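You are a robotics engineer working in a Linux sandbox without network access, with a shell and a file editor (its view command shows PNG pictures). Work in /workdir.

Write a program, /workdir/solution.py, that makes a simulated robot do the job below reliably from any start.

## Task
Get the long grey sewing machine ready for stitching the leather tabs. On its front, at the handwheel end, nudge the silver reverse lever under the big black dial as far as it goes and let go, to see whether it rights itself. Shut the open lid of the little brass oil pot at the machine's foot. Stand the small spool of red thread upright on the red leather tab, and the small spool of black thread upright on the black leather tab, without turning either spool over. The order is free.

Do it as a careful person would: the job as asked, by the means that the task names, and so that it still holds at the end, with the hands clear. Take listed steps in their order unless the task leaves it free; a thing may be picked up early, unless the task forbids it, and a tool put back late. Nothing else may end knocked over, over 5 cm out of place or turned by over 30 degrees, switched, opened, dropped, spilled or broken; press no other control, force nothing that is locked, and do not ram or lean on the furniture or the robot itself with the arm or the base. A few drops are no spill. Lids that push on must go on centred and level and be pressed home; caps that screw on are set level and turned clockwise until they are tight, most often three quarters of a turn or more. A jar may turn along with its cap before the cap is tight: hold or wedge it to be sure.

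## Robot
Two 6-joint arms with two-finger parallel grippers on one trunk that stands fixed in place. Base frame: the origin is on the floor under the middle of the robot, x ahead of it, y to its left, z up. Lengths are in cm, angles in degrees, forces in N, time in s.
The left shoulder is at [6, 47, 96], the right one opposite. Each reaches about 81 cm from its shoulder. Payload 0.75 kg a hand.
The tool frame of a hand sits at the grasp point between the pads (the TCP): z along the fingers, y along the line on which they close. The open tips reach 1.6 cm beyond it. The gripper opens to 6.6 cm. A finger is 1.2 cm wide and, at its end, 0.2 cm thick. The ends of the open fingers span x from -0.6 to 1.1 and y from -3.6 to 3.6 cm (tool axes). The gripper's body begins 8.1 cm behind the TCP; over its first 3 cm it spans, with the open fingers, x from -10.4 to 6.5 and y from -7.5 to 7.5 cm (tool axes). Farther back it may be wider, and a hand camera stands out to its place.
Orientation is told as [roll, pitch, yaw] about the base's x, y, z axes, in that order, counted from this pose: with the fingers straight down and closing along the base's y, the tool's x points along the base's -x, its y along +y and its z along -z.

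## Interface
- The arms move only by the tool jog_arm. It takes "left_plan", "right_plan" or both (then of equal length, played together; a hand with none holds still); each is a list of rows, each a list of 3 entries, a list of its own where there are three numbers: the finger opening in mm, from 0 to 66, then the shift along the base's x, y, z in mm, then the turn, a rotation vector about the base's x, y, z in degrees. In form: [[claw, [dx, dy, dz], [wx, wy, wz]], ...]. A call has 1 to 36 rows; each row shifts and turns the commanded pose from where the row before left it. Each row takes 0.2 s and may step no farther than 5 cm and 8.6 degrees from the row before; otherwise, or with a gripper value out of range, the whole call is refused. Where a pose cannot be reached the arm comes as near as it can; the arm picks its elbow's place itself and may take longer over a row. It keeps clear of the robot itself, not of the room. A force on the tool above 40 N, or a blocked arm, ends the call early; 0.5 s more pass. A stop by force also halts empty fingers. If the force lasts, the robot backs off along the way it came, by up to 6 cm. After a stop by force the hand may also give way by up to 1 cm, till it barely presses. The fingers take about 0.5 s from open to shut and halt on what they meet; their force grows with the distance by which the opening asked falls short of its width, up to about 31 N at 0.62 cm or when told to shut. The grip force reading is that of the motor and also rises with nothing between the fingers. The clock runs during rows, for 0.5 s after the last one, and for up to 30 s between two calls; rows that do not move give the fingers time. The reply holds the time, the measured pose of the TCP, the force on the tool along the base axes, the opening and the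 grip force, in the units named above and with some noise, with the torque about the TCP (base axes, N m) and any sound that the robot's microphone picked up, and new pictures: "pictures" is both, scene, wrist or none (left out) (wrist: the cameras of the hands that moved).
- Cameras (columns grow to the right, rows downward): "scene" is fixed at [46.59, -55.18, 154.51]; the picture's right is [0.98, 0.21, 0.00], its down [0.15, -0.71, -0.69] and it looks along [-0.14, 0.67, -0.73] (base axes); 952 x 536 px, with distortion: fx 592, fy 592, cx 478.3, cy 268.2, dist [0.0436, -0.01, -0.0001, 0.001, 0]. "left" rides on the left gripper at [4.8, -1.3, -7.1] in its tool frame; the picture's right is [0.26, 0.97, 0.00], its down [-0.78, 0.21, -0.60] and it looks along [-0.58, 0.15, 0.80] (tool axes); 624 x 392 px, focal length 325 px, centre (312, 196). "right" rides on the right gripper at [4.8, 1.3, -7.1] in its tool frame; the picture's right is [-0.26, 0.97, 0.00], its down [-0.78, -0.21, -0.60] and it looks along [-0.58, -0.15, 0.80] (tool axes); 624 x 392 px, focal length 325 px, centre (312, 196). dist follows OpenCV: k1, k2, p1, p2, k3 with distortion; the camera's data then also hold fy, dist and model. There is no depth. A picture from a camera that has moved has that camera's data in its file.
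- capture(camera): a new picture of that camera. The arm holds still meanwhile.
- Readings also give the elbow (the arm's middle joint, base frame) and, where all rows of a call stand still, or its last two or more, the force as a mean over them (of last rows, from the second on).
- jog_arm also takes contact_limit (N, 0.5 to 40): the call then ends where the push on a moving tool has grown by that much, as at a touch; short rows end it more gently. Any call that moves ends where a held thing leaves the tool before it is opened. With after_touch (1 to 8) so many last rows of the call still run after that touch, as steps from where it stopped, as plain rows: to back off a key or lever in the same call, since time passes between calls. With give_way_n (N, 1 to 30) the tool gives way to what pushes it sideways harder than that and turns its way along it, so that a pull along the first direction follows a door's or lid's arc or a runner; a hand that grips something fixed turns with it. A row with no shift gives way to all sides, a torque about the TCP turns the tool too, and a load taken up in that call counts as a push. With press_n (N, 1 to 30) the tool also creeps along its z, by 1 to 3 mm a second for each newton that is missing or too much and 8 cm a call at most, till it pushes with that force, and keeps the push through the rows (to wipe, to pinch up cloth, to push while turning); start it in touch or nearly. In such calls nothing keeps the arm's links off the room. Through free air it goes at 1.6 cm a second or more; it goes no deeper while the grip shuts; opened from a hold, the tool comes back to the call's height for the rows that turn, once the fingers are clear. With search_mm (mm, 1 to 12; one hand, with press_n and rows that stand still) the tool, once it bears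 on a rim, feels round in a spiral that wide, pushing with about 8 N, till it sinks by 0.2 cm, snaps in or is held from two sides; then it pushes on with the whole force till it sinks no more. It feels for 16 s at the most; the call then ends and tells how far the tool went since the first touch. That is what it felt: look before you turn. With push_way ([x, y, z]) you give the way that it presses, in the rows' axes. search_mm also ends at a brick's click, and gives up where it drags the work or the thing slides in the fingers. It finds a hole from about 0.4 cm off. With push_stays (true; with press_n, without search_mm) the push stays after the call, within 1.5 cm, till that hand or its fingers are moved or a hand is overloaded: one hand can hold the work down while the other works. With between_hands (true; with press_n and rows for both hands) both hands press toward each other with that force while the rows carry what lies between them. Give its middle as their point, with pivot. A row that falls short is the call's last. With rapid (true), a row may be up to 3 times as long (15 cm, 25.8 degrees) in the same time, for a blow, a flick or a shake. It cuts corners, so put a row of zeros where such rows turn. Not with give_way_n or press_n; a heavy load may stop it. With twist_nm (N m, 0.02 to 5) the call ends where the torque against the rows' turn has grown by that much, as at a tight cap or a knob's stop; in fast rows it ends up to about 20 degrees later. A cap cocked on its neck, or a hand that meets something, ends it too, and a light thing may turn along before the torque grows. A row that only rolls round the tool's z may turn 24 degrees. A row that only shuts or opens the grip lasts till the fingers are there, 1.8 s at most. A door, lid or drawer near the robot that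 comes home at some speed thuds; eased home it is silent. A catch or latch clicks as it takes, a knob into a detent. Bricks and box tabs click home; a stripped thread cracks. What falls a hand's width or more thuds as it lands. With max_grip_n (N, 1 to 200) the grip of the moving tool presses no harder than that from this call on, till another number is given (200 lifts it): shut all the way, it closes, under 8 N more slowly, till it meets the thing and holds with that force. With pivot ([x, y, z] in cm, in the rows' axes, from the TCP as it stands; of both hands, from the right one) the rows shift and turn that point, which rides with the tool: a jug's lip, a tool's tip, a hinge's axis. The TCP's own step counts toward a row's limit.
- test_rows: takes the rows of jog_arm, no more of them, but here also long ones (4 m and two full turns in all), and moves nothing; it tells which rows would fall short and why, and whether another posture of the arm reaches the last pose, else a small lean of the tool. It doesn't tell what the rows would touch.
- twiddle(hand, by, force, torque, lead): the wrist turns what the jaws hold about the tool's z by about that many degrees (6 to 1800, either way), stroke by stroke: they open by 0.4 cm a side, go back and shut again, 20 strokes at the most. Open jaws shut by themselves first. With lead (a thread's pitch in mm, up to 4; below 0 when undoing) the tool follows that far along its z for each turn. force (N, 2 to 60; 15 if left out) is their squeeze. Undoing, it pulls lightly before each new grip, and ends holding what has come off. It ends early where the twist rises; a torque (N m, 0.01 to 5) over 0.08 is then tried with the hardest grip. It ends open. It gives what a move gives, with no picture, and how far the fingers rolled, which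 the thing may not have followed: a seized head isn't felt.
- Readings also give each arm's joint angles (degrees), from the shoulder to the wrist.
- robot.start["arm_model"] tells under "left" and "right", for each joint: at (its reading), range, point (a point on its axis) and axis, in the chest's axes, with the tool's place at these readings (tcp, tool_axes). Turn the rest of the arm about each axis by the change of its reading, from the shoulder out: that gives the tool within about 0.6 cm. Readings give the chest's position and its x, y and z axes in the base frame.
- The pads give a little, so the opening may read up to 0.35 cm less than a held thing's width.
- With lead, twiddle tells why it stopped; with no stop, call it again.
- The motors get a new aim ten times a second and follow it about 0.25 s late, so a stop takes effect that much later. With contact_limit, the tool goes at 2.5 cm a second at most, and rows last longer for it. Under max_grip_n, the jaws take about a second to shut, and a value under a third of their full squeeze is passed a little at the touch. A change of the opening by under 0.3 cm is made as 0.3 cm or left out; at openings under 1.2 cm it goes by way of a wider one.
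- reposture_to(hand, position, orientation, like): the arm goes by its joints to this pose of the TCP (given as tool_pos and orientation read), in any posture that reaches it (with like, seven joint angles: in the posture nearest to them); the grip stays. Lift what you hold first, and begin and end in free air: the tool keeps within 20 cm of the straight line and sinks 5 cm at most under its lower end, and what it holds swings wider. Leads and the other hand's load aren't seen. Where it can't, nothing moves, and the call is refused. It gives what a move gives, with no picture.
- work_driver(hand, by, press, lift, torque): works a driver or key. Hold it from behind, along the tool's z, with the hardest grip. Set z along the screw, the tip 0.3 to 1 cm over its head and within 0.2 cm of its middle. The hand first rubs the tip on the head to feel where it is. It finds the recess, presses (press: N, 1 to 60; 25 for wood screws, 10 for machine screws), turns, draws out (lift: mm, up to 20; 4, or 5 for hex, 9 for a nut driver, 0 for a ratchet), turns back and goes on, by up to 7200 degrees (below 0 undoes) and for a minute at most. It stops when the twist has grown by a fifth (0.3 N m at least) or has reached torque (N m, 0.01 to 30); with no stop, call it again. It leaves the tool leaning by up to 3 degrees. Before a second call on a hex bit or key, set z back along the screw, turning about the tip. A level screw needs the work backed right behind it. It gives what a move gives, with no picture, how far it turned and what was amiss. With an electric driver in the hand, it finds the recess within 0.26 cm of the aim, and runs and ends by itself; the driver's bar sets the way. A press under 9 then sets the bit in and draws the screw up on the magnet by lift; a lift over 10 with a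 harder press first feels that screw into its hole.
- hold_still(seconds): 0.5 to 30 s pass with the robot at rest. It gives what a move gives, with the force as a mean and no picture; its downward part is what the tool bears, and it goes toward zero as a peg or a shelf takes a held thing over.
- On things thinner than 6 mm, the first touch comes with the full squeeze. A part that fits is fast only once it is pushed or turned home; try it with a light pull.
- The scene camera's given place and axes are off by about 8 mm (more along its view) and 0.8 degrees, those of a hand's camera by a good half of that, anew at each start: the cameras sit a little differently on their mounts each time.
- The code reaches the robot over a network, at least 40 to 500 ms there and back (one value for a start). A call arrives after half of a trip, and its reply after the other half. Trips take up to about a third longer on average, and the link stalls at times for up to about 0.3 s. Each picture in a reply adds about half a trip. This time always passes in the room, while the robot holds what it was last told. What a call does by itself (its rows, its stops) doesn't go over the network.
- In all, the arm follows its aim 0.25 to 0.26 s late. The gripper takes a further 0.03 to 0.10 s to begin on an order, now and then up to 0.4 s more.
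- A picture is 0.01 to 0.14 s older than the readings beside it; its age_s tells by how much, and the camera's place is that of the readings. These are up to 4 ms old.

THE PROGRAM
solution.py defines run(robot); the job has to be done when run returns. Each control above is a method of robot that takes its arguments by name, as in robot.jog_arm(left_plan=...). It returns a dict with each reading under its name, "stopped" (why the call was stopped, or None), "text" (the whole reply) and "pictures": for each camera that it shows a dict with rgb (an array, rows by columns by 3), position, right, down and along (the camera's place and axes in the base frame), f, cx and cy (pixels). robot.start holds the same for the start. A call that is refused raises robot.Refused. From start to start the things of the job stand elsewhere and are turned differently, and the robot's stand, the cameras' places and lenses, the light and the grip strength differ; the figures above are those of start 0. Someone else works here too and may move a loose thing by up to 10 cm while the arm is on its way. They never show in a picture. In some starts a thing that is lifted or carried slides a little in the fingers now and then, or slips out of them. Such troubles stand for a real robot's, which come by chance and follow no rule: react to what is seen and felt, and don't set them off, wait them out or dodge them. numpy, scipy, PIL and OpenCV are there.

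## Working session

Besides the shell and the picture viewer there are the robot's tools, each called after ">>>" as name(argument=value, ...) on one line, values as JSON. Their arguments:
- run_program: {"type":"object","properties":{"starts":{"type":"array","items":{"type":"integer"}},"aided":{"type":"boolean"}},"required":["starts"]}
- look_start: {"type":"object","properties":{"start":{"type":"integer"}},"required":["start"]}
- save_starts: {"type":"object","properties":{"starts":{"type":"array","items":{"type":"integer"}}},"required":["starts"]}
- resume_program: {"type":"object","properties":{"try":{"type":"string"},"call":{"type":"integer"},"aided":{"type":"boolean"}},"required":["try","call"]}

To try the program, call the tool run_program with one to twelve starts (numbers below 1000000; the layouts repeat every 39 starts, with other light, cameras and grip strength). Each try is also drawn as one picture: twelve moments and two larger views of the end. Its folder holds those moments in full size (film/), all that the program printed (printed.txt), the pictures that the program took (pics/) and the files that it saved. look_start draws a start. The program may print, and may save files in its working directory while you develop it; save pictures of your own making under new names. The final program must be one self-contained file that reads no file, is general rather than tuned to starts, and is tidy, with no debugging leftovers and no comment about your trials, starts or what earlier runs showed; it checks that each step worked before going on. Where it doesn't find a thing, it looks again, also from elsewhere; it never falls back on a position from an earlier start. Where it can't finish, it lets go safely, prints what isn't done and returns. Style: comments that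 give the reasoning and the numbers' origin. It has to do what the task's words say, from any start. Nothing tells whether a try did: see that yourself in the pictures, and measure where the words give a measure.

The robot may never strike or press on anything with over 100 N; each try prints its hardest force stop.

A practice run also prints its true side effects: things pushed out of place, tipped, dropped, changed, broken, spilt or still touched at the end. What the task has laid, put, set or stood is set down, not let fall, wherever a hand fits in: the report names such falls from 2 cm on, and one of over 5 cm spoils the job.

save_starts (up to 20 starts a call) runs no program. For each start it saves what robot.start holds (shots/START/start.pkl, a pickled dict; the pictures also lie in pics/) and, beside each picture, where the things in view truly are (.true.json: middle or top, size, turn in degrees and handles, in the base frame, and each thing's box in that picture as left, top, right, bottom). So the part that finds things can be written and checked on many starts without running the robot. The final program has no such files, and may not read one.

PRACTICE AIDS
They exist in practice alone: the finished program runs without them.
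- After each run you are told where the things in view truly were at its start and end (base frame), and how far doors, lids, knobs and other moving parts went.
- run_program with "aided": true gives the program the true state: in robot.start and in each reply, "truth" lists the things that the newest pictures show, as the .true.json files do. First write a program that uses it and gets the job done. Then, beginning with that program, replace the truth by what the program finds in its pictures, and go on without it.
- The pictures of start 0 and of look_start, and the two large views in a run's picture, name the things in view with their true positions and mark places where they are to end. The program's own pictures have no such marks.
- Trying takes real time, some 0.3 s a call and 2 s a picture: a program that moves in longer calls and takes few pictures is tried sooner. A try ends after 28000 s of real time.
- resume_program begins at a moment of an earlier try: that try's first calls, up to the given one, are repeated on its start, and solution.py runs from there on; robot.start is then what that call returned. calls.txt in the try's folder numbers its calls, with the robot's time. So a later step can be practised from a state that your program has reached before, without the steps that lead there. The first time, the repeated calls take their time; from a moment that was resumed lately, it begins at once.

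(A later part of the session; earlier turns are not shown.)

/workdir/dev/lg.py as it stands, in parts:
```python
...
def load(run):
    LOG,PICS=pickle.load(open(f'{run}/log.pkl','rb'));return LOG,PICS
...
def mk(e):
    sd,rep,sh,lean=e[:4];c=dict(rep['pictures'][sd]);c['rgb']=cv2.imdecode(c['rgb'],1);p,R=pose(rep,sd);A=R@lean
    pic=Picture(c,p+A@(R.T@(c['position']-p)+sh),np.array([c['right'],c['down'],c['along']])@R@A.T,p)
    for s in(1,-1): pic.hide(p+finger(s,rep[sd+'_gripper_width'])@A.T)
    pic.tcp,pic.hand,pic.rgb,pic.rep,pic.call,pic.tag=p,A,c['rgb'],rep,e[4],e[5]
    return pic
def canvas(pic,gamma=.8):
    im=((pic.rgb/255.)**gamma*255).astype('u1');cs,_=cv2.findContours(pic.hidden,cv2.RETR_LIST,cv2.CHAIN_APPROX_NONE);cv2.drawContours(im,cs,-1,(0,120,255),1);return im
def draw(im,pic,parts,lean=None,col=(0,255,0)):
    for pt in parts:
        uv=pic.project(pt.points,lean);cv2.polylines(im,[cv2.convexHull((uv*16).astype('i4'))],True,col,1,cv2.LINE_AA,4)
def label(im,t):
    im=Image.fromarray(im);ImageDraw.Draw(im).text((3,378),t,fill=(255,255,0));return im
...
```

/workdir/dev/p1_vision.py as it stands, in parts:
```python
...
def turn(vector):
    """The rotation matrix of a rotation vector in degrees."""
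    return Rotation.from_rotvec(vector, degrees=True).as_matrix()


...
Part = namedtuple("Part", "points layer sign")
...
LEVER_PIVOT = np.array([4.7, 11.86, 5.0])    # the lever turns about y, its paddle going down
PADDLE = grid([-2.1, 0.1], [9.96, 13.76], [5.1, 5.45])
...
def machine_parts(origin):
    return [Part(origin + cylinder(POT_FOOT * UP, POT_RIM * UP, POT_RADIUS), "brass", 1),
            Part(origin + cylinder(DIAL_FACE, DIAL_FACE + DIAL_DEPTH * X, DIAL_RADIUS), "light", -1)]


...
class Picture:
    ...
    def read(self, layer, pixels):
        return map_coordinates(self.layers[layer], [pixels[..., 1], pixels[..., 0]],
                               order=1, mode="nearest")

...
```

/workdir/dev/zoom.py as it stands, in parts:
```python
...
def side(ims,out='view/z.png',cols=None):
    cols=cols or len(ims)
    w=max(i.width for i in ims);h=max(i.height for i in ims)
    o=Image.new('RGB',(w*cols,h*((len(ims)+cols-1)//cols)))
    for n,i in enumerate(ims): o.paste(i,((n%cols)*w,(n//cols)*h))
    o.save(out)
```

```bash
cd /workdir; cat dev/p4_task.py; cat dev/lg.py dev/lay.py dev/tp.py
```

```text
# ---------------------------------------------------------------------------------------------
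# The job
# ---------------------------------------------------------------------------------------------

COLOURS = ("red", "black")
GRIP_HEIGHT = 3.0     # on the spool's axis: above its centre of mass, the tips well off the table
CARRY_HEIGHT = 2.2    # of the spool's foot: over tabs and bed plate, yet a slip does little harm
GRIP_FORCE = 15.0
PUSH_TILT = 48        # for lever and lid: steeper, the hand's housing nears the machine's front

# Views for finding the machine, over the robot's own deck: the TCP, the yaw and the tilt.
MACHINE_VIEWS = [((30, 26, 110), -25, 22), ((30, 16, 110), -5, 22), ((28, 8, 112), -15, 15),
                 ((28, 34, 112), -15, 28), ((26, 20, 112), -45, 15), ((28, 40, 112), 10, 22)]
# Views over the table at the handwheel end, told from the machine: the TCP, the yaw and the tilt.
TABLE_VIEWS = [((-22, -16, 22), 50, 15), ((-24, -30, 24), 25, 10), ((-14, -26, 24), 20, 15),
               ((-28, -14, 24), 30, 0), ((-16, -14, 20), 20, 20), ((-30, -36, 26), 30, 0),
               ((-6, -34, 24), 60, 15), ((-24, -6, 22), 55, 15)]

Plan = namedtuple("Plan", "merit colour hand pick put")


def way_in(yaw, tilt):
    """The direction in which a hand closes in on a spool. It is a little flatter than the
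    fingers, which keeps the whole spool in the camera's view."""
    return pointing(yaw, min(tilt + 15, 60))[:, 2]


def stops_at(foot):
    """Where the TCP comes by in taking or leaving a spool that stands on `foot`."""
    grip = foot + GRIP_HEIGHT * UP
    return lambda yaw, tilt: np.vstack([grip - np.outer([0, 2.5, 5.5, 11], way_in(yaw, tilt)),
                                        grip + (CARRY_HEIGHT + 0.8) * UP])


class Job:
    def __init__(self, robot):
        self.left, self.right = Hand(robot, "left"), Hand(robot, "right")
        self.machine = None
        self.lid_shut = False
        self.spools, self.tabs = {}, {}
        self.standing = set()

    # ----- Getting about -----

    def solids(self, but=None):
        fixed = MACHINE_SOLIDS + [POT_SOLID, LEVER_SOLID] + ([] if self.lid_shut else [OPEN_LID_SOLID])
        return placed(fixed, self.machine) + [placed([SPOOL_SOLID], foot)[0]
                                              for colour, foot in self.spools.items() if colour != but]

    def route(self, hand, position, axes, points, solids):
        """Poses about 4 cm apart on the shortest way there, with at most one corner, that leaves
        2.5 cm of room, or as much as its ends do."""
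        rotation = turn_between(hand.axes, axes)
        wanted = min(2.5, *(clearance(at + points @ way.T, solids) - 0.3
                            for at, way in ((hand.tcp, hand.axes), (position, axes))))
        middle = (hand.tcp + position) / 2
        corners = middle + grid(np.arange(-20, 21, 4), np.arange(-20, 21, 4), [0])
        lengths = np.linalg.norm(corners - hand.tcp, axis=1) + np.linalg.norm(corners - position, axis=1)
        best, best_room = None, -np.inf
        for index in np.argsort(lengths + 0.01 * np.linalg.norm(corners - middle, axis=1)):
            legs = [np.linspace(a, b, int(np.linalg.norm(b - a) / 4) + 2)[1:]
                    for a, b in ((hand.tcp, corners[index]), (corners[index], position))]
            path = np.vstack([hand.tcp, *legs])
            gone = np.r_[0, np.cumsum(np.linalg.norm(np.diff(path, axis=0), axis=1) + 1e-6)]
            turned = turn(np.outer(gone / gone[-1], rotation)) @ hand.axes
            wrists = path - HAND_LENGTH * turned[:, :, 2] - hand.shoulder
            reach = np.linalg.norm(wrists, axis=1)
            if reach.max() > max(WRIST_REACH, reach[0], reach[-1]) + 0.5 or reach.min() < min(17, reach[0], reach[-1]):
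                continue
            cloud = path[:, None] + points @ np.transpose(turned, (0, 2, 1))
            room = clearance(np.vstack([cloud, (cloud[1:] + cloud[:-1]) / 2]), solids)
            if room > best_room:
                best, best_room = list(zip(path[1:], turned[1:])), room
            if room >= wanted:
                break
        if best_room < min(wanted, 0.5):
            raise Trouble(f"there is no free way for the {hand.side} hand")
        dbg("route", corners[index] - middle, "room", best_room, wanted)
        return best

    def travel(self, hand, position, axes):
        poses = self.route(hand, position, axes, hand_points(hand.opening), self.solids())
        hand.play([row for pose in poses for row in hand.rows_to(*pose, step=4.0)])

    def park(self, hand):
        """Over the robot's own deck, in front of the shoulder: clear of table and other arm."""
        position = hand.shoulder + [24, 0, 16]
        if np.linalg.norm(hand.aim - position) > 3:
            if self.machine is None:
                hand.go(position, pointing(0, 0), step=4.0)
            else:
                self.travel(hand, position, pointing(0, 0))

    # ----- The machine -----

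    def find_machine(self):
        hand = self.left
        for position, yaw, tilt in MACHINE_VIEWS:
            hand.go(np.array(position, float), pointing(yaw, tilt), step=4.0)
            fit = find_machine(hand.look(), hand.lean_spread)
            tag(kind="findmachine", fit=fit and tuple(fit))
            if fit:
                self.machine = fit.values
                hand.learn_lean(fit)
                dbg("M", self.machine, fit.lean, fit.in_view, fit.matched)
                return
        raise Trouble("the oil pot and the dial were not found")

    def sight_machine(self, hand, offset, axes):
        """Look at pot and dial from this place near them. Gives the picture."""
        for aside in (0, 2, -2):
            self.travel(hand, self.machine + offset + aside * Y, axes)
            picture = hand.look()
            fit = fit_machine(picture, self.machine, 1.5, hand.lean_spread + 0.5, 1.2) \
                or find_machine(picture, hand.lean_spread)
            tag(kind="sight", fit=fit and tuple(fit))
            if fit:
                self.machine = fit.values
                hand.learn_lean(fit)
                dbg("M", self.machine, fit.lean, fit.in_view, fit.matched)
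                return picture
        raise Trouble("the oil pot and the dial were lost from sight")

    def pushing_axes(self, tips):
        """The left hand's axes for bringing its shut fingertips to these places on the machine."""
        def stops(yaw, tilt):
            return self.machine + tips - pointing(yaw, tilt) @ TIPS
        solids = placed(MACHINE_SOLIDS, self.machine)
        stance = best_stance(self.left.shoulder, stops, hand_points(0)[hand_points(0)[:, 2] < -2], solids, PUSH_TILT)
        dbg("stance", stance)
        if stance.room < 0.5:
            raise Trouble("the left hand has no room there")
        return pointing(stance.yaw, stance.tilt)

    def try_lever(self):
        hand = self.left
        # The fingertips land a little short of the paddle's middle: they creep inward under load.
        spot = np.array([-1.1, 11.86, 5.8])
        axes = self.pushing_axes(np.array([spot - 2.3 * UP, spot + 2.5 * UP]))
        hand.grip(FULL_OPEN)
        self.sight_machine(hand, [-12, 12, 15], pointing(-15, 45))
        self.sight_machine(hand, [-9, 10.5, 13], pointing(-15, 45))
        hand.go(self.machine + spot + [-1, 0, 2.5] - axes @ TIPS, axes, step=1.5)
        picture = hand.look()
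        fit = fit_outlines(picture, machine_parts, self.machine, np.full(3, 0.7), 0.7, 0.8)
        dbg("M", fit.values, fit.lean, fit.in_view, fit.matched)
        tag(kind="before", fit=tuple(fit))
        if fit.matched[1] > 0.5:
            self.machine = fit.values
        hand.grip(0)
        touch = self.machine + spot - hand.axes @ TIPS
        hand.settle(touch + 0.9 * UP, 0.3)
        dbg("tips", hand.tips - self.machine)
        stalled = hand.press_down(0.5, 1.0, touch[2] - 3.3)
        dbg("tips", hand.tips - self.machine, stalled)
        hand.look()
        tag(kind="down", machine=self.machine)
        hand.go(touch + [-1, 0, 4], step=0.7)
        hand.grip(FULL_OPEN)
        hand.look()
        tag(kind="after", machine=self.machine)

    def shut_lid(self):
        hand = self.left
        # The lid reaches 5.9 from its hinge; the fingertips push it at 4, a little on the near side.
        angles = np.radians([120, 100, 85, 70, 55, 40, 30])
        arc = LID_HINGE + np.c_[np.full(len(angles), -0.4), -4 * np.cos(angles), 4 * np.sin(angles)]
        behind = np.array([-0.4, 6.3, 10.3])
        axes = self.pushing_axes(np.vstack([behind, arc, arc[-1] - 1.5 * UP]))
        self.sight_machine(hand, [-9, 8, 13], pointing(-15, 45))
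        hand.grip(0)
        hand.go(self.machine + behind + [-3.5, 0, 1] - axes @ TIPS, axes, step=1.5)
        origin = self.machine - hand.axes @ TIPS
        hand.settle(origin + behind, 0.35)
        dbg("tips", hand.tips - self.machine)
        lag = (hand.aim - hand.tcp) * [1, 0, 0]
        hand.play([row for point in arc for row in hand.rows_to(origin + point + lag - 0.3 * Y, step=0.5)])
        stalled = hand.press_down(0.5, 1.5, origin[2] + 6.0)
        dbg("tips", hand.tips - self.machine, stalled)
        hand.go(hand.tcp + [-1, 0, 4], step=1.0)
        hand.go(hand.aim + [-5, 3, 2], step=1.5)
        hand.grip(FULL_OPEN)
        self.lid_shut = True
        self.sight_machine(hand, [-9, 6, 12], pointing(-15, 45))
        tag(kind="lid")

    # ----- The spools -----

    def search(self, hand, picture):
        """Note the spools and tabs that this picture shows and that are not known yet."""
        table = self.machine[2]
        spools = find_spools(picture, table, hand.lean_spread)
        for colour in COLOURS:
            if colour in spools:
                self.spools.setdefault(colour, spools[colour])
            if colour not in self.tabs:
                tab = find_tab(picture, colour, table, hand.lean_spread)
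                if tab:
                    self.tabs[colour] = tab
        dbg("search", {c: np.round(f, 1).tolist() for c, f in spools.items()}, {c: np.round([*t.middle, t.yaw], 1).tolist() for c, t in self.tabs.items()})
        tag(kind="search", spools=spools, tabs={c: tuple(t) for c, t in self.tabs.items()}, table=table)

    def survey(self):
        hand = self.right
        for offset, yaw, tilt in TABLE_VIEWS:
            if len(self.spools) == len(self.tabs) == 2:
                return
            self.park(self.left)
            self.travel(hand, self.machine + offset, pointing(yaw, tilt))
            self.search(hand, hand.look())

    def plan(self, colour):
        """The best hand and stances. The tilt stays the same, so the spool stays upright."""
        plans, points, solids = [], hand_points(FULL_OPEN), self.solids(but=colour)
        for hand in (self.right, self.left):
            for tilt in range(10, 61, 5):
                pick, put = (best_stance(hand.shoulder, stops_at(foot), points, solids, tilt)
                             for foot in (self.spools[colour], self.tabs[colour].middle))
                # 20 degrees show the spool well; from 50 on the camera comes near the table.
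                cost = 0.02 * abs(tilt - 20) + 0.12 * max(tilt - 50, 0) + (hand is self.left)
                plans.append(Plan(min(pick.merit, put.merit) - cost, colour, hand, pick, put))
        return max(plans, key=lambda plan: plan.merit)

    def sight_spool(self, hand, colour, leeway):
        """Take a new look at a spool. It is trouble if it stands over `leeway` from where it did."""
        picture = hand.look()
        before = self.spools.pop(colour)
        foot = fit_spool(picture, colour, before, 0.7)
        if foot is None:
            foot = find_spools(picture, self.machine[2], 1.0).get(colour)
        tag(kind="spool", colour=colour, before=before, foot=foot)
        dbg("spool", colour, before, foot)
        if foot is not None:
            self.spools[colour] = foot
        if foot is None or np.linalg.norm(foot - before) > leeway:
            raise Trouble(f"the {colour} spool is not where it was")
        return picture

    def take(self, plan):
        hand, colour = plan.hand, plan.colour
        axes, way = pointing(plan.pick.yaw, plan.pick.tilt), way_in(plan.pick.yaw, plan.pick.tilt)
        self.travel(hand, self.spools[colour] + GRIP_HEIGHT * UP - 11 * way, axes)
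        self.sight_spool(hand, colour, 3.0)
        hand.go(self.spools[colour] + GRIP_HEIGHT * UP - 5.5 * way, step=1.5)
        self.sight_spool(hand, colour, 1.5)
        for _ in range(3):
            hand.settle(self.spools[colour] + GRIP_HEIGHT * UP, 0.3)
            self.sight_spool(hand, colour, 1.2)
            miss = self.spools[colour] + GRIP_HEIGHT * UP - hand.tcp
            dbg("miss", miss @ hand.axes)
            if np.linalg.norm(miss) < 0.4:
                break
        hand.grip(0, max_grip_n=GRIP_FORCE)
        hand.look()
        tag(kind="held", colour=colour, foot=self.spools[colour])
        self.check_hold(hand, colour)

    def check_hold(self, hand, colour):
        if not 1.9 < hand.width < 3.2:
            raise Trouble(f"the {colour} spool is not in the fingers")

    def carry(self, plan, foot):
        hand, colour = plan.hand, plan.colour
        axes = pointing(plan.put.yaw, plan.put.tilt)
        held = hand.axes.T @ (foot - hand.tcp)
        height = hand.tcp[2] + CARRY_HEIGHT
        hand.settle(np.r_[hand.tcp[:2], height], 0.7)
        self.check_hold(hand, colour)
        points = np.vstack([hand_points(hand.width), held + cylinder(0 * UP, SPOOL_HEIGHT * hand.axes[2], SPOOL_RADIUS)])
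        ahead = turn(plan.put.yaw * UP) @ X
        over = self.tabs[colour].middle - axes @ held - (plan.put.tilt / 4 - 2) * ahead
        for position, turned in self.route(hand, np.r_[over[:2], height], axes, points, self.solids()):
            hand.go(np.r_[position[:2], hand.aim[2] + 0.7 * (height - hand.tcp[2])], turned, step=1.5)
            self.check_hold(hand, colour)
        picture = hand.look()
        picture.hide(hand.tcp + points[-72:] @ hand.axes.T)
        tab = fit_tab(picture, colour, self.tabs[colour], 1.0, 0.25)
        tag(kind="tab", colour=colour, before=tuple(self.tabs[colour]), tab=tab and tuple(tab), held=held)
        dbg("tab", self.tabs[colour], tab)
        if tab:
            self.tabs[colour] = tab
        rest = self.tabs[colour].middle - hand.axes @ held
        hand.settle(np.r_[rest[:2], height], 0.5)
        hand.look()
        tag(kind="over", colour=colour, tab=tuple(self.tabs[colour]), held=held)
        hand.settle(rest + 1.0 * UP, 0.4)
        stalled = hand.press_down(0.35, 0.7, rest[2] - 1.2)
        dbg("down", hand.tcp - rest, stalled)
        hand.look()
        tag(kind="setdown", colour=colour, tab=tuple(self.tabs[colour]), held=held)
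        self.spools[colour] = hand.tcp + hand.axes @ held
        hand.go(np.r_[hand.aim[:2], hand.tcp[2] - 0.3])
        hand.grip(FULL_OPEN)
        self.withdraw(hand, way_in(plan.put.yaw, plan.put.tilt))
        picture = self.sight_spool(hand, colour, 2.0)
        tab = fit_tab(picture, colour, self.tabs[colour], 1.0, 0.4)
        tag(tab=tab and tuple(tab))
        dbg("after", tab, tab and self.spools[colour] - tab.middle)
        self.standing.add(colour)

    def withdraw(self, hand, way):
        # Friction holds a rising arm 1.5 below its command, so the command rises by that first.
        start = hand.tcp + 1.5 * UP
        hand.play(hand.rows_to(start, step=0.8) + hand.rows_to(start - 11 * way, step=1.5))

    def stand_spools(self):
        self.park(self.left)
        self.sight_machine(self.right, [-15, -8, 17], pointing(35, 35))
        for _ in range(6):
            self.survey()
            plans = [self.plan(colour) for colour in COLOURS
                     if colour not in self.standing and colour in self.spools and colour in self.tabs]
            if not plans:
                return
            plan = max(plans, key=lambda plan: plan.merit)
            dbg("PLAN", plan.colour, plan.hand.side, np.round(plan.pick, 1), np.round(plan.put, 1))
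            self.park(self.left if plan.hand is self.right else self.right)
            try:
                self.take(plan)
                self.carry(plan, self.spools.pop(plan.colour))
            except Trouble as trouble:
                print(trouble)
                dbg('TROUBLE', trouble)
                plan.hand.grip(FULL_OPEN)
                self.withdraw(plan.hand, way_in(plan.pick.yaw, plan.pick.tilt))
                self.spools.pop(plan.colour, None)


def run(robot):
    try:
        job = Job(robot)
        job.park(job.right)
        job.find_machine()
        job.try_lever()
        job.shut_lid()
        job.stand_spools()
        job.park(job.right)
        job.park(job.left)
    finally:
        dump()
import sys,pickle,glob
sys.path.insert(0,'dev')
exec(open('dev/p1_vision.py').read()+open('dev/p2_room.py').read())
from zoom import side,Image,ImageDraw
def load(run):
    LOG,PICS=pickle.load(open(f'{run}/log.pkl','rb'));return LOG,PICS
def pose(rep,sd): return np.array(rep[sd+'_tool_pos']),Rotation.from_euler('xyz',rep[sd+'_orientation'],degrees=True).as_matrix()@FINGERS_DOWN
def mk(e):
    sd,rep,sh,lean=e[:4];c=dict(rep['pictures'][sd]);c['rgb']=cv2.imdecode(c['rgb'],1);p,R=pose(rep,sd);A=R@lean
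    pic=Picture(c,p+A@(R.T@(c['position']-p)+sh),np.array([c['right'],c['down'],c['along']])@R@A.T,p)
    for s in(1,-1): pic.hide(p+finger(s,rep[sd+'_gripper_width'])@A.T)
    pic.tcp,pic.hand,pic.rgb,pic.rep,pic.call,pic.tag=p,A,c['rgb'],rep,e[4],e[5]
    return pic
def canvas(pic,gamma=.8):
    im=((pic.rgb/255.)**gamma*255).astype('u1');cs,_=cv2.findContours(pic.hidden,cv2.RETR_LIST,cv2.CHAIN_APPROX_NONE);cv2.drawContours(im,cs,-1,(0,120,255),1);return im
def draw(im,pic,parts,lean=None,col=(0,255,0)):
    for pt in parts:
        uv=pic.project(pt.points,lean);cv2.polylines(im,[cv2.convexHull((uv*16).astype('i4'))],True,col,1,cv2.LINE_AA,4)
def label(im,t):
    im=Image.fromarray(im);ImageDraw.Draw(im).text((3,378),t,fill=(255,255,0));return im
def show(pic,name=''):
    im=canvas(pic);t=pic.tag;k=t.get('kind')
    if t.get('fit'): draw(im,pic,machine_parts(t['fit'][0]),t['fit'][1])
    if k=='search':
        for f in t['spools'].values(): draw(im,pic,spool_parts(f))
        for c,v in t['tabs'].items(): draw(im,pic,tab_parts(c,*v))
    if k=='spool':
        if t['foot'] is None: draw(im,pic,spool_parts(t['before']),col=(255,0,255))
    if t.get('foot') is not None: draw(im,pic,spool_parts(t['foot'],t.get('axis',UP)))
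    if t.get('tab'): draw(im,pic,tab_parts(t['colour'],*t['tab']))
    elif k=='tab': draw(im,pic,tab_parts(t['colour'],*t['before']),col=(255,0,255))
    return label(im,f'{name} {pic.call} {k}')
if __name__=='__main__':
    run=glob.glob('runs/'+sys.argv[1])[0];L,P=load(run)
    if len(sys.argv)==2: print([(i,e[4],e[5].get('kind')) for i,e in enumerate(P)])
    else:
        sel=[e for e in P if str(e[4]) in sys.argv[2:] or e[5].get('kind') in sys.argv[2:]]
        side([show(mk(e),run[5:]) for e in sel[:12]],cols=min(3,len(sel)))
import json,pickle,numpy as np
def layout(s):
    T=json.load(open(f'shots/{s}/pics/000_scene.true.json'))['things']
    return T
if __name__=='__main__':
    T=layout(0)
    for x in T: print(json.dumps(x)[:330])
    for s in range(26):
        T=layout(s);d=pickle.load(open(f'shots/{s}/start.pkl','rb'))
        lv=[x for x in T if x['name']=='reverse lever'][0];o=np.array(lv['pivot'])-[4.7,8.36,5]
        lid=[x for x in T if x['name']=='oil reservoir lid']
        f=lambda x:np.round(np.array(x['centre'])[:2]-o[:2],0).astype(int).tolist()
        print(s,o.round(1)[:2],'lid',lid and lid[0]['now'],'sp',[f(x) for x in T if x['name']=='thread spool'],'tab',[f(x) for x in T if x['name']=='leather tab'],'cam',np.round(d['pictures']['scene']['position']).astype(int),'L',np.round(d['left_tool_pos']).astype(int),'R',np.round(d['right_tool_pos']).astype(int))
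import sys,time
sys.path.insert(0,'dev')
exec(open('dev/p1_vision.py').read()+open('dev/p2_room.py').read())
from lay import layout
SH={'left':np.array([6,47,96.]),'right':np.array([6,-47,96.])}
def appr(foot):
    return lambda yaw,tilt: np.vstack([foot+3*UP-np.outer([0,2.5,5.5,11],pointing(yaw,min(tilt+15,60))[:,2]),foot+6*UP])
def wristpitch(sh,tcp,ax):
    w=tcp-20*ax[:,2]-sh;d=np.linalg.norm(w);a=np.arccos(min(1,d/60.6));e=np.arcsin(w[2]/d)-a
    f=np.r_[np.cos(e)*unit(w[:2]),np.sin(e)]
    return np.degrees(np.arccos(f@ax[:,2]))*np.sign(f[2]-ax[2,2])
print(len(hand_points(6.6)))
for s in range(26):
    T=layout(s);o=np.array([x for x in T if x['name']=='reverse lever'][0]['pivot'])-[4.7,8.36,5]
    sp=[np.r_[x['centre'][:2],82] for x in T if x['name']=='thread spool'];tb=[np.r_[x['centre'][:2],82.3] for x in T if x['name']=='leather tab']
    t0=time.time();line=f'{s:2d}'
    for i in(0,1):
        sol=placed(MACHINE_SOLIDS+[POT_SOLID,LEVER_SOLID],o)+placed([SPOOL_SOLID],sp[1-i])
        res=[]
        for sd in SH:
          for op in (6.6,5):
            for tilt in range(10,61,5):
                a=best_stance(SH[sd],appr(sp[i]),hand_points(op),sol,tilt);b=best_stance(SH[sd],appr(tb[i]),hand_points(op),sol,tilt)
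                res.append((min(a.merit,b.merit)-.02*abs(tilt-20)-(sd=='left')*.7-(op<6)*.3-.15*max(tilt-50,0),sd,op,a,b))
        m,sd,op,a,b=max(res)
        line+=f" | {sd[0]}{op:.0f} m{m:5.1f} t{a.tilt} pick y{a.yaw:4.0f} r{a.room:4.1f} wp{wristpitch(SH[sd],sp[i]+3*UP,pointing(a.yaw,a.tilt)):4.0f} put y{b.yaw:4.0f} r{b.room:4.1f} wp{wristpitch(SH[sd],tb[i]+3*UP,pointing(b.yaw,b.tilt)):4.0f}"
    print(line,round(time.time()-t0,1))
```

```bash
cd /workdir; python3 - <<'E'
import pickle,json,numpy as np
d=pickle.load(open('shots/0/start.pkl','rb'))
print(d.keys())
for s in('left','right'):
    print(s)
    for k,v in d['arm_model'][s].items(): print('  ',k,v)
print({k:v for k,v in d.items() if k not in('pictures','arm_model','text','truth')})
print(d['text'][:1500])
E
cat runs/007_start9/dbg.txt | tail -42 | cut -c1-220
```

```text
dict_keys(['stopped', 'text', 'time_s', 'left_tool_pos', 'left_orientation', 'left_wrist_force', 'left_torque', 'left_gripper_width', 'left_finger_force', 'left_joint angles', 'left_elbow', 'right_tool_pos', 'right_orientation', 'right_wrist_force', 'right_torque', 'right_gripper_width', 'right_finger_force', 'right_joint angles', 'right_elbow', 'chest position', 'chest axes', 'pictures', 'arm_model'])
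left
   at [-47.48, 2.94, 0.0, 81.23, -0.21, 97.99, -47.41]
   range [[-175.0, 175.0], [-104.0, 70.0], [0.0, 0.0], [2.0, 178.0], [-175.0, 175.0], [-105.0, 126.0], [-175.0, 175.0]]
   point [[6.0, 47.0, -4.8], [6.0, 47.0, 0.0], [6.0, 47.0, 0.0], [11.06, 52.52, 29.65], [24.51, 67.18, 31.69], [31.23, 74.51, 32.7], [30.94, 74.25, 22.23]]
   axis [[0.0, 0.0, -1.0], [-0.737, 0.6759, 0.0], [0.0, 0.0, 0.0], [-0.737, 0.6759, 0.0], [-0.6724, -0.7332, -0.1015], [-0.7372, 0.6756, 0.0036], [0.0282, 0.0254, 0.9993]]
   slides [False, False, False, False, False, False, False]
   tcp [30.68, 74.01, 12.74]
   tool_axes [[-0.9996, -0.002, 0.0274], [-0.0027, 0.9997, -0.0253], [-0.0274, -0.0254, -0.9993]]
right
   at [60.07, 14.85, 0.0, 62.7, 0.01, 103.15, 59.87]
   range [[-175.0, 175.0], [-104.0, 70.0], [0.0, 0.0], [2.0, 178.0], [-175.0, 175.0], [-105.0, 126.0], [-175.0, 175.0]]
   point [[6.0, -47.0, -4.81], [6.0, -47.0, 0.0], [6.0, -47.0, 0.0], [12.71, -35.35, 27.47], [22.45, -18.43, 31.79], [27.33, -9.96, 33.94], [27.26, -10.07, 23.47]]
   axis [[0.0, 0.0, 1.0], [-0.8666, 0.499, 0.0], [0.0, 0.0, 0.0], [-0.8666, 0.499, 0.0], [0.4872, 0.8462, 0.2157], [-0.8666, 0.499, 0.0001], [-0.0062, -0.0105, -0.9999]]
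   slides [False, False, False, False, False, False, False]
   tcp [27.21, -10.17, 13.97]
   tool_axes [[-1.0, -0.0026, 0.0054], [-0.0027, 0.9999, -0.0105], [-0.0054, -0.0105, -0.9999]]
{'stopped': None, 'time_s': 0.0, 'left_tool_pos': [30.65, 74.02, 108.76], 'left_orientation': [-1.5, 1.6, 0.1], 'left_wrist_force': [-0.1, 1.0, 0.0], 'left_torque': [-0.05, 0.03, -0.02], 'left_gripper_width': 6.61, 'left_finger_force': 0.1, 'left_joint angles': [-47.5, 2.9, 0.0, 81.2, -0.2, 98.0, -47.4], 'left_elbow': [10.99, 52.5, 125.7], 'right_tool_pos': [27.22, -10.15, 109.97], 'right_orientation': [-0.6, 0.3, 0.2], 'right_wrist_force': [-0.4, 0.7, 0.9], 'right_torque': [-0.01, 0.03, 0.02], 'right_gripper_width': 6.61, 'right_finger_force': 0.0, 'right_joint angles': [60.1, 14.8, 0.0, 62.7, 0.0, 103.2, 59.9], 'right_elbow': [12.7, -35.32, 123.5], 'chest position': [0.01, -0.0, 96.0], 'chest axes': [[1.0, 0.0004, 0.0], [-0.0004, 1.0, 0.0], [0.0, 0.0, 1.0]]}
time_s: 0.0
left_tool_pos: [30.65, 74.02, 108.76]
left_orientation: [-1.5, 1.6, 0.1]
left_wrist_force: [-0.1, 1.0, 0.0]
left_torque: [-0.05, 0.03, -0.02]
left_gripper_width: 6.61
left_finger_force: 0.1
left_joint angles: [-47.5, 2.9, 0.0, 81.2, -0.2, 98.0, -47.4]
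left_elbow: [10.99, 52.5, 125.7]
right_tool_pos: [27.22, -10.15, 109.97]
right_orientation: [-0.6, 0.3, 0.2]
right_wrist_force: [-0.4, 0.7, 0.9]
right_torque: [-0.01, 0.03, 0.02]
right_gripper_width: 6.61
right_finger_force: 0.0
right_joint angles: [60.1, 14.8, 0.0, 62.7, 0.0, 103.2, 59.9]
right_elbow: [12.7, -35.32, 123.5]
chest position: [0.01, -0.0, 96.0]
chest axes: [[1.0, 0.0004, 0.0], [-0.0004, 1.0, 0.0], [0.0, 0.0, 1.0]]
  jog r 74 t 101.0 tcp [28.48, -9.54, 87.11] lag [0.29, 0.58, 0.85] rot [1, -1, -1] F [10, 12, -5] w 2.19 j [17, 6, -20]   rev=-0.0 oil=-0.0 sp[52.7,-11.9,84.1]t0 sp[28.8,-10.1,86.3]t1
tab Tab(middle=array([32.70479875, -2.061101  , 83.28263262]), yaw=np.float64(89.27755325708647)) None
  jog r 75 t 103.9 tcp [32.87, -2.12, 87.81] lag [0.32, 0.61, 0.02] rot [0, -1, 0] F [-8, -15, 1] w 2.19 j [6, 12, -8]   rev=-0.0 oil=-0.0 sp[52.7,-11.9,84.1]t0 sp[33.3,-2.9,86.9]t0
  jog r 76 t 104.7 tcp [32.85, -2.03, 87.1] lag [0.39, 0.6, -0.02] rot [0, -1, -1] F [-6, -9, 5] w 2.19 j [6, 12, -9]   rev=-0.0 oil=-0.0 sp[52.7,-11.9,84.1]t0 sp[33.3,-2.8,86.2]t1
  jog r 77 t 105.5 tcp [32.86, -2.03, 87.03] lag [0.38, 0.6, 0.05] rot [0, -1, -1] F [-6, -10, 4] w 2.19 j [6, 12, -9]   rev=-0.0 oil=-0.0 sp[52.7,-11.9,84.1]t0 sp[33.3,-2.8,86.2]t1
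  jog r 78 t 106.5 tcp [32.9, -1.93, 86.94] lag [0.34, 0.5, -0.21] rot [0, -1, -1] F [-2, -4, 5] w 2.19 j [7, 11, -9]   rev=-0.0 oil=-0.0 sp[52.7,-11.9,84.1]t0 sp[33.3,-2.6,86.1]t0
  jog r 79 t 107.5 tcp [32.96, -1.87, 86.58] lag [0.28, 0.44, -0.2] rot [0, -1, -1] F [-3, -6, 5] w 2.19 j [7, 10, -10]   rev=-0.0 oil=-0.0 sp[52.7,-11.9,84.1]t0 sp[33.4,-2.6,85.7]t0
  jog r 80 t 108.5 tcp [32.96, -1.79, 86.32] lag [0.28, 0.36, -0.29] rot [0, -1, -1] F [-3, -3, 6] w 2.19 j [8, 10, -10]   rev=-0.0 oil=-0.0 sp[52.7,-11.9,84.1]t0 sp[33.4,-2.5,85.5]t0
  jog r 81 t 109.5 tcp [33.0, -1.79, 86.09] lag [0.24, 0.36, -0.41] rot [0, -1, -1] F [-1, 0, 5] w 2.19 j [8, 10, -10]   rev=-0.0 oil=-0.0 sp[52.7,-11.9,84.1]t0 sp[33.4,-2.5,85.2]t0
  jog r 82 t 110.5 tcp [33.05, -1.7, 85.75] lag [0.19, 0.27, -0.42] rot [0, 0, -1] F [1, 1, 6] w 2.19 j [9, 9, -11]   rev=-0.0 oil=-0.0 sp[52.7,-11.9,84.1]t0 sp[33.5,-2.4,84.9]t0
  jog r 83 t 111.4 tcp [33.1, -1.64, 85.45] lag [0.14, 0.21, -0.47] rot [0, 0, -1] F [1, 1, 7] w 2.19 j [10, 8, -12]   rev=-0.0 oil=-0.0 sp[52.7,-11.9,84.1]t0 sp[33.5,-2.3,84.6]t0
  jog r 84 t 112.4 tcp [33.13, -1.56, 85.42] lag [0.11, 0.13, -0.79] rot [-1, 0, -1] F [1, 0, 8] w 2.19 j [10, 8, -13]   rev=-0.0 oil=-0.0 sp[52.7,-11.9,84.1]t0 sp[33.6,-2.3,84.6]t1
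  jog r 85 t 113.4 tcp [33.21, -1.48, 85.4] lag [0.03, 0.05, -1.12] rot [-1, 0, 0] F [2, 3, 10] w 2.19 j [11, 7, -13]   rev=-0.0 oil=-0.0 sp[52.7,-11.9,84.1]t0 sp[33.7,-2.2,84.6]t1
down [0.28, 0.54, -0.8] True
  jog r 86 t 114.2 tcp [33.22, -1.48, 85.39] lag [0.02, 0.05, -1.11] rot [-1, 0, 0] F [2, 2, 10] w 2.19 j [11, 7, -13]   rev=-0.0 oil=-0.0 sp[52.7,-11.9,84.1]t0 sp[33.7,-2.2,84.6]t1
  jog r 87 t 115.0 tcp [33.19, -1.55, 85.38] lag [0.05, 0.12, -0.29] rot [-1, 0, 0] F [3, 2, 2] w 2.19 j [9, 7, -11]   rev=-0.0 oil=-0.0 sp[52.7,-11.9,84.1]t0 sp[33.6,-2.3,84.6]t1
  jog r 88 t 116.2 tcp [33.06, -1.79, 85.2] lag [0.18, 0.36, -0.11] rot [0, -1, 0] F [1, -1, 2] w 6.6 j [8, 8, -10]   rev=-0.0 oil=-0.0 sp[52.7,-11.9,84.1]t0 sp[33.6,-2.1,84.6]t1
  jog r 89 t 119.1 tcp [28.19, -9.65, 92.39] lag [0.27, 0.11, 0.62] rot [1, -1, -1] F [8, 14, -6] w 6.6 j [5, 15, -7]   rev=-0.0 oil=-0.0 sp[52.7,-11.9,84.1]t0 sp[33.6,-2.1,84.6]t1
  jog r 90 t 119.9 tcp [28.19, -9.71, 92.41] lag [0.27, 0.17, 0.6] rot [1, -1, -1] F [7, 14, -5] w 6.6 j [5, 15, -7]   rev=-0.0 oil=-0.0 sp[52.7,-11.9,84.1]t0 sp[33.6,-2.1,84.6]t1
spool black [33.06, -1.4, 82.47] [33.47, -1.06, 82.76]
after None None
PLAN red right [1.9, 1.9, 36.9, 55.0] [3.0, 10.1, 47.2, 55.0]
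route [0.0, 0.0, 0.0] room 7.65 2.5
  jog r 91 t 122.1 tcp [37.91, -14.24, 91.9] lag [8.3, -2.59, -0.81] rot [5, -5, -10] F [-11, -9, 3] w 6.6 j [39, 2, -43]   rev=-0.0 oil=-0.0 sp[52.7,-11.9,84.1]t0 sp[33.6,-2.1,84.6]t1
  jog r 92 t 122.8 tcp [37.93, -14.22, 91.92] lag [8.28, -2.61, -0.83] rot [5, -5, -10] F [-10, -9, 4] w 6.6 j [39, 2, -43]   rev=-0.0 oil=-0.0 sp[52.7,-11.9,84.1]t0 sp[33.6,-2.1,84.6]t1
spool red [53.83, -11.11, 82.59] [53.27, -11.42, 82.2]
  jog r 93 t 125.4 tcp [41.88, -11.48, 89.15] lag [7.58, -2.8, -1.2] rot [5, -5, -10] F [-2, 2, 2] w 6.6 j [124, 3, -128]   rev=-0.0 oil=-0.0 sp[52.7,-11.9,84.1]t0 sp[33.6,-2.1,84.6]t1
  jog r 94 t 126.2 tcp [41.87, -11.5, 89.12] lag [7.59, -2.78, -1.17] rot [5, -5, -10] F [-1, 2, 2] w 6.6 j [124, 3, -129]   rev=-0.0 oil=-0.0 sp[52.7,-11.9,84.1]t0 sp[33.6,-2.1,84.6]t1
spool red [53.27, -11.42, 82.2] None
TROUBLE the red spool is not where it was
  jog r 95 t 127.1 tcp [41.88, -11.53, 89.09] lag [7.58, -2.75, -1.14] rot [5, -5, -10] F [-1, 1, 2] w 6.6 j [124, 3, -129]   rev=-0.0 oil=-0.0 sp[52.7,-11.9,84.1]t0 sp[33.6,-2.1,84.6]t1
  jog r 96 t 128.3 tcp [40.06, -10.99, 88.15] lag [-5.8, -6.26, 7.94] rot [6, -6, -11] F [10, 9, -8] w 6.6 j [144, 2, -147]   rev=-0.0 oil=-0.0 sp[52.7,-11.9,84.1]t0 sp[33.6,-2.1,84.6]t1
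route [0.0, 0.0, 0.0] room 6.52 2.5
  jog r 97 t 129.1 tcp [39.95, -11.0, 88.12] lag [-9.12, -7.28, 17.2] rot [-23, 21, 2] F [4, 3, -4] w 6.6 j [147, 1, -150]   rev=-0.0 oil=-0.0 sp[52.7,-11.9,84.1]t0 sp[33.6,-2.1,84.6]t1
  jog r 98 t 130.0 tcp [39.94, -11.0, 88.12] lag [-9.11, -7.28, 17.2] rot [-23, 21, 3] F [3, 1, -5] w 6.6 j [148, 1, -150]   rev=-0.0 oil=-0.0 sp[52.7,-11.9,84.1]t0 sp[33.6,-2.1,84.6]t1
search {} {'black': [32.7, -2.1, 83.3, 89.3], 'red': [34.7, -16.0, 83.0, 96.0]}
route [0.0, 0.0, 0.0] room 6.46 2.5
  jog r 99 t 131.3 tcp [40.3, -10.61, 88.57] lag [-11.47, -21.67, 18.75] rot [-23, 32, -22] F [-2, -2, 7] w 6.6 j [164, 4, -168]   rev=-0.0 oil=-0.0 sp[52.7,-11.9,84.1]t0 sp[33.6,-2.1,84.6]t1
  jog r 100 t 132.1 tcp [40.34, -10.62, 88.59] lag [-11.51, -21.66, 18.73] rot [-23, 32, -21] F [-3, -2, 6] w 6.6 j [166, 4, -169]   rev=-0.0 oil=-0.0 sp[52.7,-11.9,84.1]t0 sp[33.6,-2.1,84.6]t1
search {} {'black': [32.7, -2.1, 83.3, 89.3], 'red': [34.7, -16.0, 83.0, 96.0]}
route [0.0, 0.0, 0.0] room 6.48 2.5
  jog r 101 t 133.7 tcp [44.83, -3.16, 83.42] lag [-6.0, -25.12, 23.9] rot [-27, 39, -33] F [10, 11, -3] w 6.6 j [166, 24, -174] stopped in row 5 (right hand): the force on the tool passed its limit at 46 N (the readings
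```

```bash
cd /workdir; python3 - <<'E'
import pickle,json,numpy as np,glob
import collections
for run in ['007_start9','007_start5','007_start10']:
    L,P=pickle.load(open(f'runs/{run}/log.pkl','rb'))
    keys=collections.Counter(k for s,r in L for k in r)
    print(run,{k:v for k,v in keys.items() if v<len(L)-3})
    for i,(s,r) in enumerate(L):
        ex={k:v for k,v in r.items() if 'reach' in k or 'stretch' in k}
        if ex: print(i-2,ex,'|',r['text'][:300].replace('\n',' / '));break
E
cat runs/007_start9/calls.txt | head -5; cat dev/zoom.py
```

```text
007_start9 {'arm_model': 2, "right joints allow a turn about the tool's z of": 53, "left joints allow a turn about the tool's z of": 48, 'left_mean force': 33, 'right_mean force': 33, 'heard': 2, 'right hand out of reach, approached as far as the arm can': 5, 'stops so far': 1, 'stopped in row 5 (right hand)': 1}
90 {'right hand out of reach, approached as far as the arm can': "row 4 (row 4: the arm can't take that pose from this posture; short by 1.6 cm and 2.0 degrees)"} | time_s: 122.1 / left_tool_pos: [30.0, 46.96, 112.13] / left_orientation: [2.0, -0.4, 0.9] / left_wrist_force: [1.2, 0.7, 0.6] / left_torque: [0.03, -0.04, 0.01] / left_gripper_width: 6.58 / left_finger_force: 0.0 / left_joint angles: [1.8, -21.6, 0.0, 100.0, -2.0, 101.3, 2.3] / left_elbow: [0.51, 47.2, 126.07] / righ
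007_start5 {'arm_model': 2, "right joints allow a turn about the tool's z of": 154, "left joints allow a turn about the tool's z of": 45, 'left_mean force': 73, 'right_mean force': 73, 'heard': 2, 'right hand out of reach, approached as far as the arm can': 4}
133 {'right hand out of reach, approached as far as the arm can': 'row 2 (row 2: joint 6 at its end (1 is at the shoulder); short by 0.7 cm and 1.0 degrees)'} | time_s: 191.1 / left_tool_pos: [30.14, 46.68, 112.17] / left_orientation: [0.5, -0.3, 3.3] / left_wrist_force: [-0.1, 0.1, -0.3] / left_torque: [0.02, 0.01, -0.01] / left_gripper_width: 6.6 / left_finger_force: 0.1 / left_joint angles: [1.2, -21.3, 0.0, 99.7, -0.5, 101.3, 4.4] / left_elbow: [0.69, 47.09, 126.1] / rig
007_start10 {'arm_model': 2, "right joints allow a turn about the tool's z of": 76, "left joints allow a turn about the tool's z of": 43, 'left_mean force': 44, 'right_mean force': 44, 'heard': 2}
1 2.6 s jog_arm
2 5.4 s jog_arm
3 6.2 s jog_arm
4 7.6 s jog_arm
5 8.4 s jog_arm
import sys,numpy as np
from PIL import Image,ImageDraw
def zoom(f,box,k,grid=20,gamma=0.7):
    im=(Image.open(f) if isinstance(f,str) else Image.fromarray(f)).convert('RGB').crop(box)
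    a=(np.array(im)/255.)**gamma*255
    im=Image.fromarray(a.astype('uint8')).resize((im.width*k,im.height*k),Image.BICUBIC)
    d=ImageDraw.Draw(im)
    if grid:
      for x in range((box[0]//grid+1)*grid,box[2],grid):
        d.text(((x-box[0]+.5)*k-8,0),str(x),fill=(255,255,0))
        for y in range((box[1]//grid+1)*grid,box[3],grid):
            X,Y=(x-box[0]+.5)*k,(y-box[1]+.5)*k; d.ellipse((X-1,Y-1,X+1,Y+1),fill=(0,255,0))
      for y in range((box[1]//grid+1)*grid,box[3],grid): d.text((0,(y-box[1]+.5)*k-5),str(y),fill=(255,255,0))
    return im
def side(ims,out='view/z.png',cols=None):
    cols=cols or len(ims)
    w=max(i.width for i in ims);h=max(i.height for i in ims)
    o=Image.new('RGB',(w*cols,h*((len(ims)+cols-1)//cols)))
    for n,i in enumerate(ims): o.paste(i,((n%cols)*w,(n//cols)*h))
    o.save(out)
```

```bash
cd /workdir; cat > dev/z6.py <<'E'
exec(open('dev/lg.py').read().split("if __name__")[0])
ims=[]
for run in ['007_start0','007_start5','007_start10']:
    L,P=load('runs/'+run)
    for e in P:
        if e[5].get('kind') in('before','down','after'):
            pic=mk(e);im=canvas(pic)
            m=e[5].get('machine') if 'machine' in e[5] else e[5]['fit'][0]
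            ang=22 if e[5]['kind']=='down' else 0
            pts=m+LEVER_PIVOT+(PADDLE-LEVER_PIVOT)@turn(-ang*Y).T
            draw(im,pic,[Part(pts,'',1)]);draw(im,pic,machine_parts(m))
            ims.append(label(im,run+' '+e[5]['kind']))
side(ims,cols=3)
E
python3 dev/z6.py; grep -h -A14 -m1 "^tips" runs/007_start5/dbg.txt | cut -c1-170
```

```text
tips [-1.26, 11.76, 6.71]
  jog l 13 t 18.8 tcp [51.85, 24.76, 89.82] lag [0.3, 0.0, -0.21] rot [-1, 0, -1] F [-7, 2, 5] w 0.0 j [-89, 10, 99]   rev=-0.0 oil=110.0 sp[59.1,-3.3,84.1]t0 sp[43.9,7.0
  jog l 14 t 19.9 tcp [51.98, 24.65, 89.47] lag [0.17, 0.11, -0.36] rot [-1, 0, -1] F [-3, 0, 3] w 0.0 j [-94, 10, 104]   rev=-0.0 oil=110.0 sp[59.1,-3.3,84.1]t0 sp[43.9,
  jog l 15 t 20.9 tcp [52.08, 24.58, 89.22] lag [0.07, 0.18, -0.61] rot [0, 1, -1] F [-3, 1, 5] w 0.0 j [-100, 10, 110]   rev=0.8 oil=110.0 sp[59.1,-3.3,84.1]t0 sp[43.9,7
  jog l 16 t 21.9 tcp [52.18, 24.53, 88.91] lag [-0.03, 0.23, -0.8] rot [0, 1, -1] F [0, 0, 6] w 0.0 j [-105, 10, 115]   rev=4.1 oil=110.0 sp[59.1,-3.3,84.1]t0 sp[43.9,7.
  jog l 17 t 22.9 tcp [52.19, 24.51, 88.52] lag [-0.04, 0.25, -0.91] rot [0, 1, -1] F [2, 0, 6] w 0.0 j [-110, 10, 120]   rev=7.9 oil=110.0 sp[59.1,-3.3,84.1]t0 sp[43.9,7
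  jog l 18 t 24.1 tcp [52.23, 24.52, 88.09] lag [-0.08, 0.24, -0.98] rot [0, 1, -1] F [2, 1, 6] w 0.0 j [-114, 10, 124]   rev=12.3 oil=110.0 sp[59.1,-3.3,84.1]t0 sp[43.9,
  jog l 19 t 25.1 tcp [52.28, 24.52, 87.74] lag [-0.13, 0.24, -1.13] rot [0, 1, -1] F [4, 1, 7] w 0.0 j [-118, 11, 128]   rev=15.9 oil=110.0 sp[59.1,-3.3,84.1]t0 sp[43.9,
  jog l 20 t 26.1 tcp [52.35, 24.51, 87.38] lag [-0.2, 0.25, -1.27] rot [0, 1, -1] F [3, 1, 7] w 0.0 j [-122, 11, 132]   rev=19.5 oil=110.0 sp[59.1,-3.3,84.1]t0 sp[43.9,7
  jog l 21 t 27.1 tcp [52.39, 24.51, 87.11] lag [-0.24, 0.25, -1.5] rot [0, 2, -1] F [-1, 3, 12] w 0.0 j [-125, 11, 136]  ['heard: thud'] rev=22.0 oil=110.0 sp[59.1,-3.3,
  jog l 22 t 28.1 tcp [52.4, 24.52, 87.1] lag [-0.25, 0.24, -1.99] rot [0, 2, -1] F [-6, 6, 18] w 0.0 j [-129, 12, 139]   rev=22.0 oil=110.0 sp[59.1,-3.3,84.1]t0 sp[43.9,
  jog l 23 t 29.2 tcp [52.51, 24.45, 87.12] lag [-0.36, 0.31, -2.51] rot [1, 3, -1] F [-14, 8, 22] w 0.0 j [-132, 12, 142]   rev=22.0 oil=110.0 sp[59.1,-3.3,84.1]t0 sp[43
tips [-0.36, 11.37, 3.92] True
  jog l 24 t 30.0 tcp [52.51, 24.46, 87.12] lag [-0.36, 0.3, -2.51] rot [0, 3, -1] F [-14, 8, 23] w 0.0 j [-132, 12, 142]   rev=22.0 oil=110.0 sp[59.1,-3.3,84.1]t0 sp[43.
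  jog l 25 t 33.3 tcp [50.48, 25.15, 91.12] lag [0.35, -0.25, 1.93] rot [-2, -2, -1] F [2, 0, -8] w 0.0 j [-62, 11, 72]   rev=-0.0 oil=110.0 sp[59.1,-3.3,84.1]t0 sp[43.9,
```

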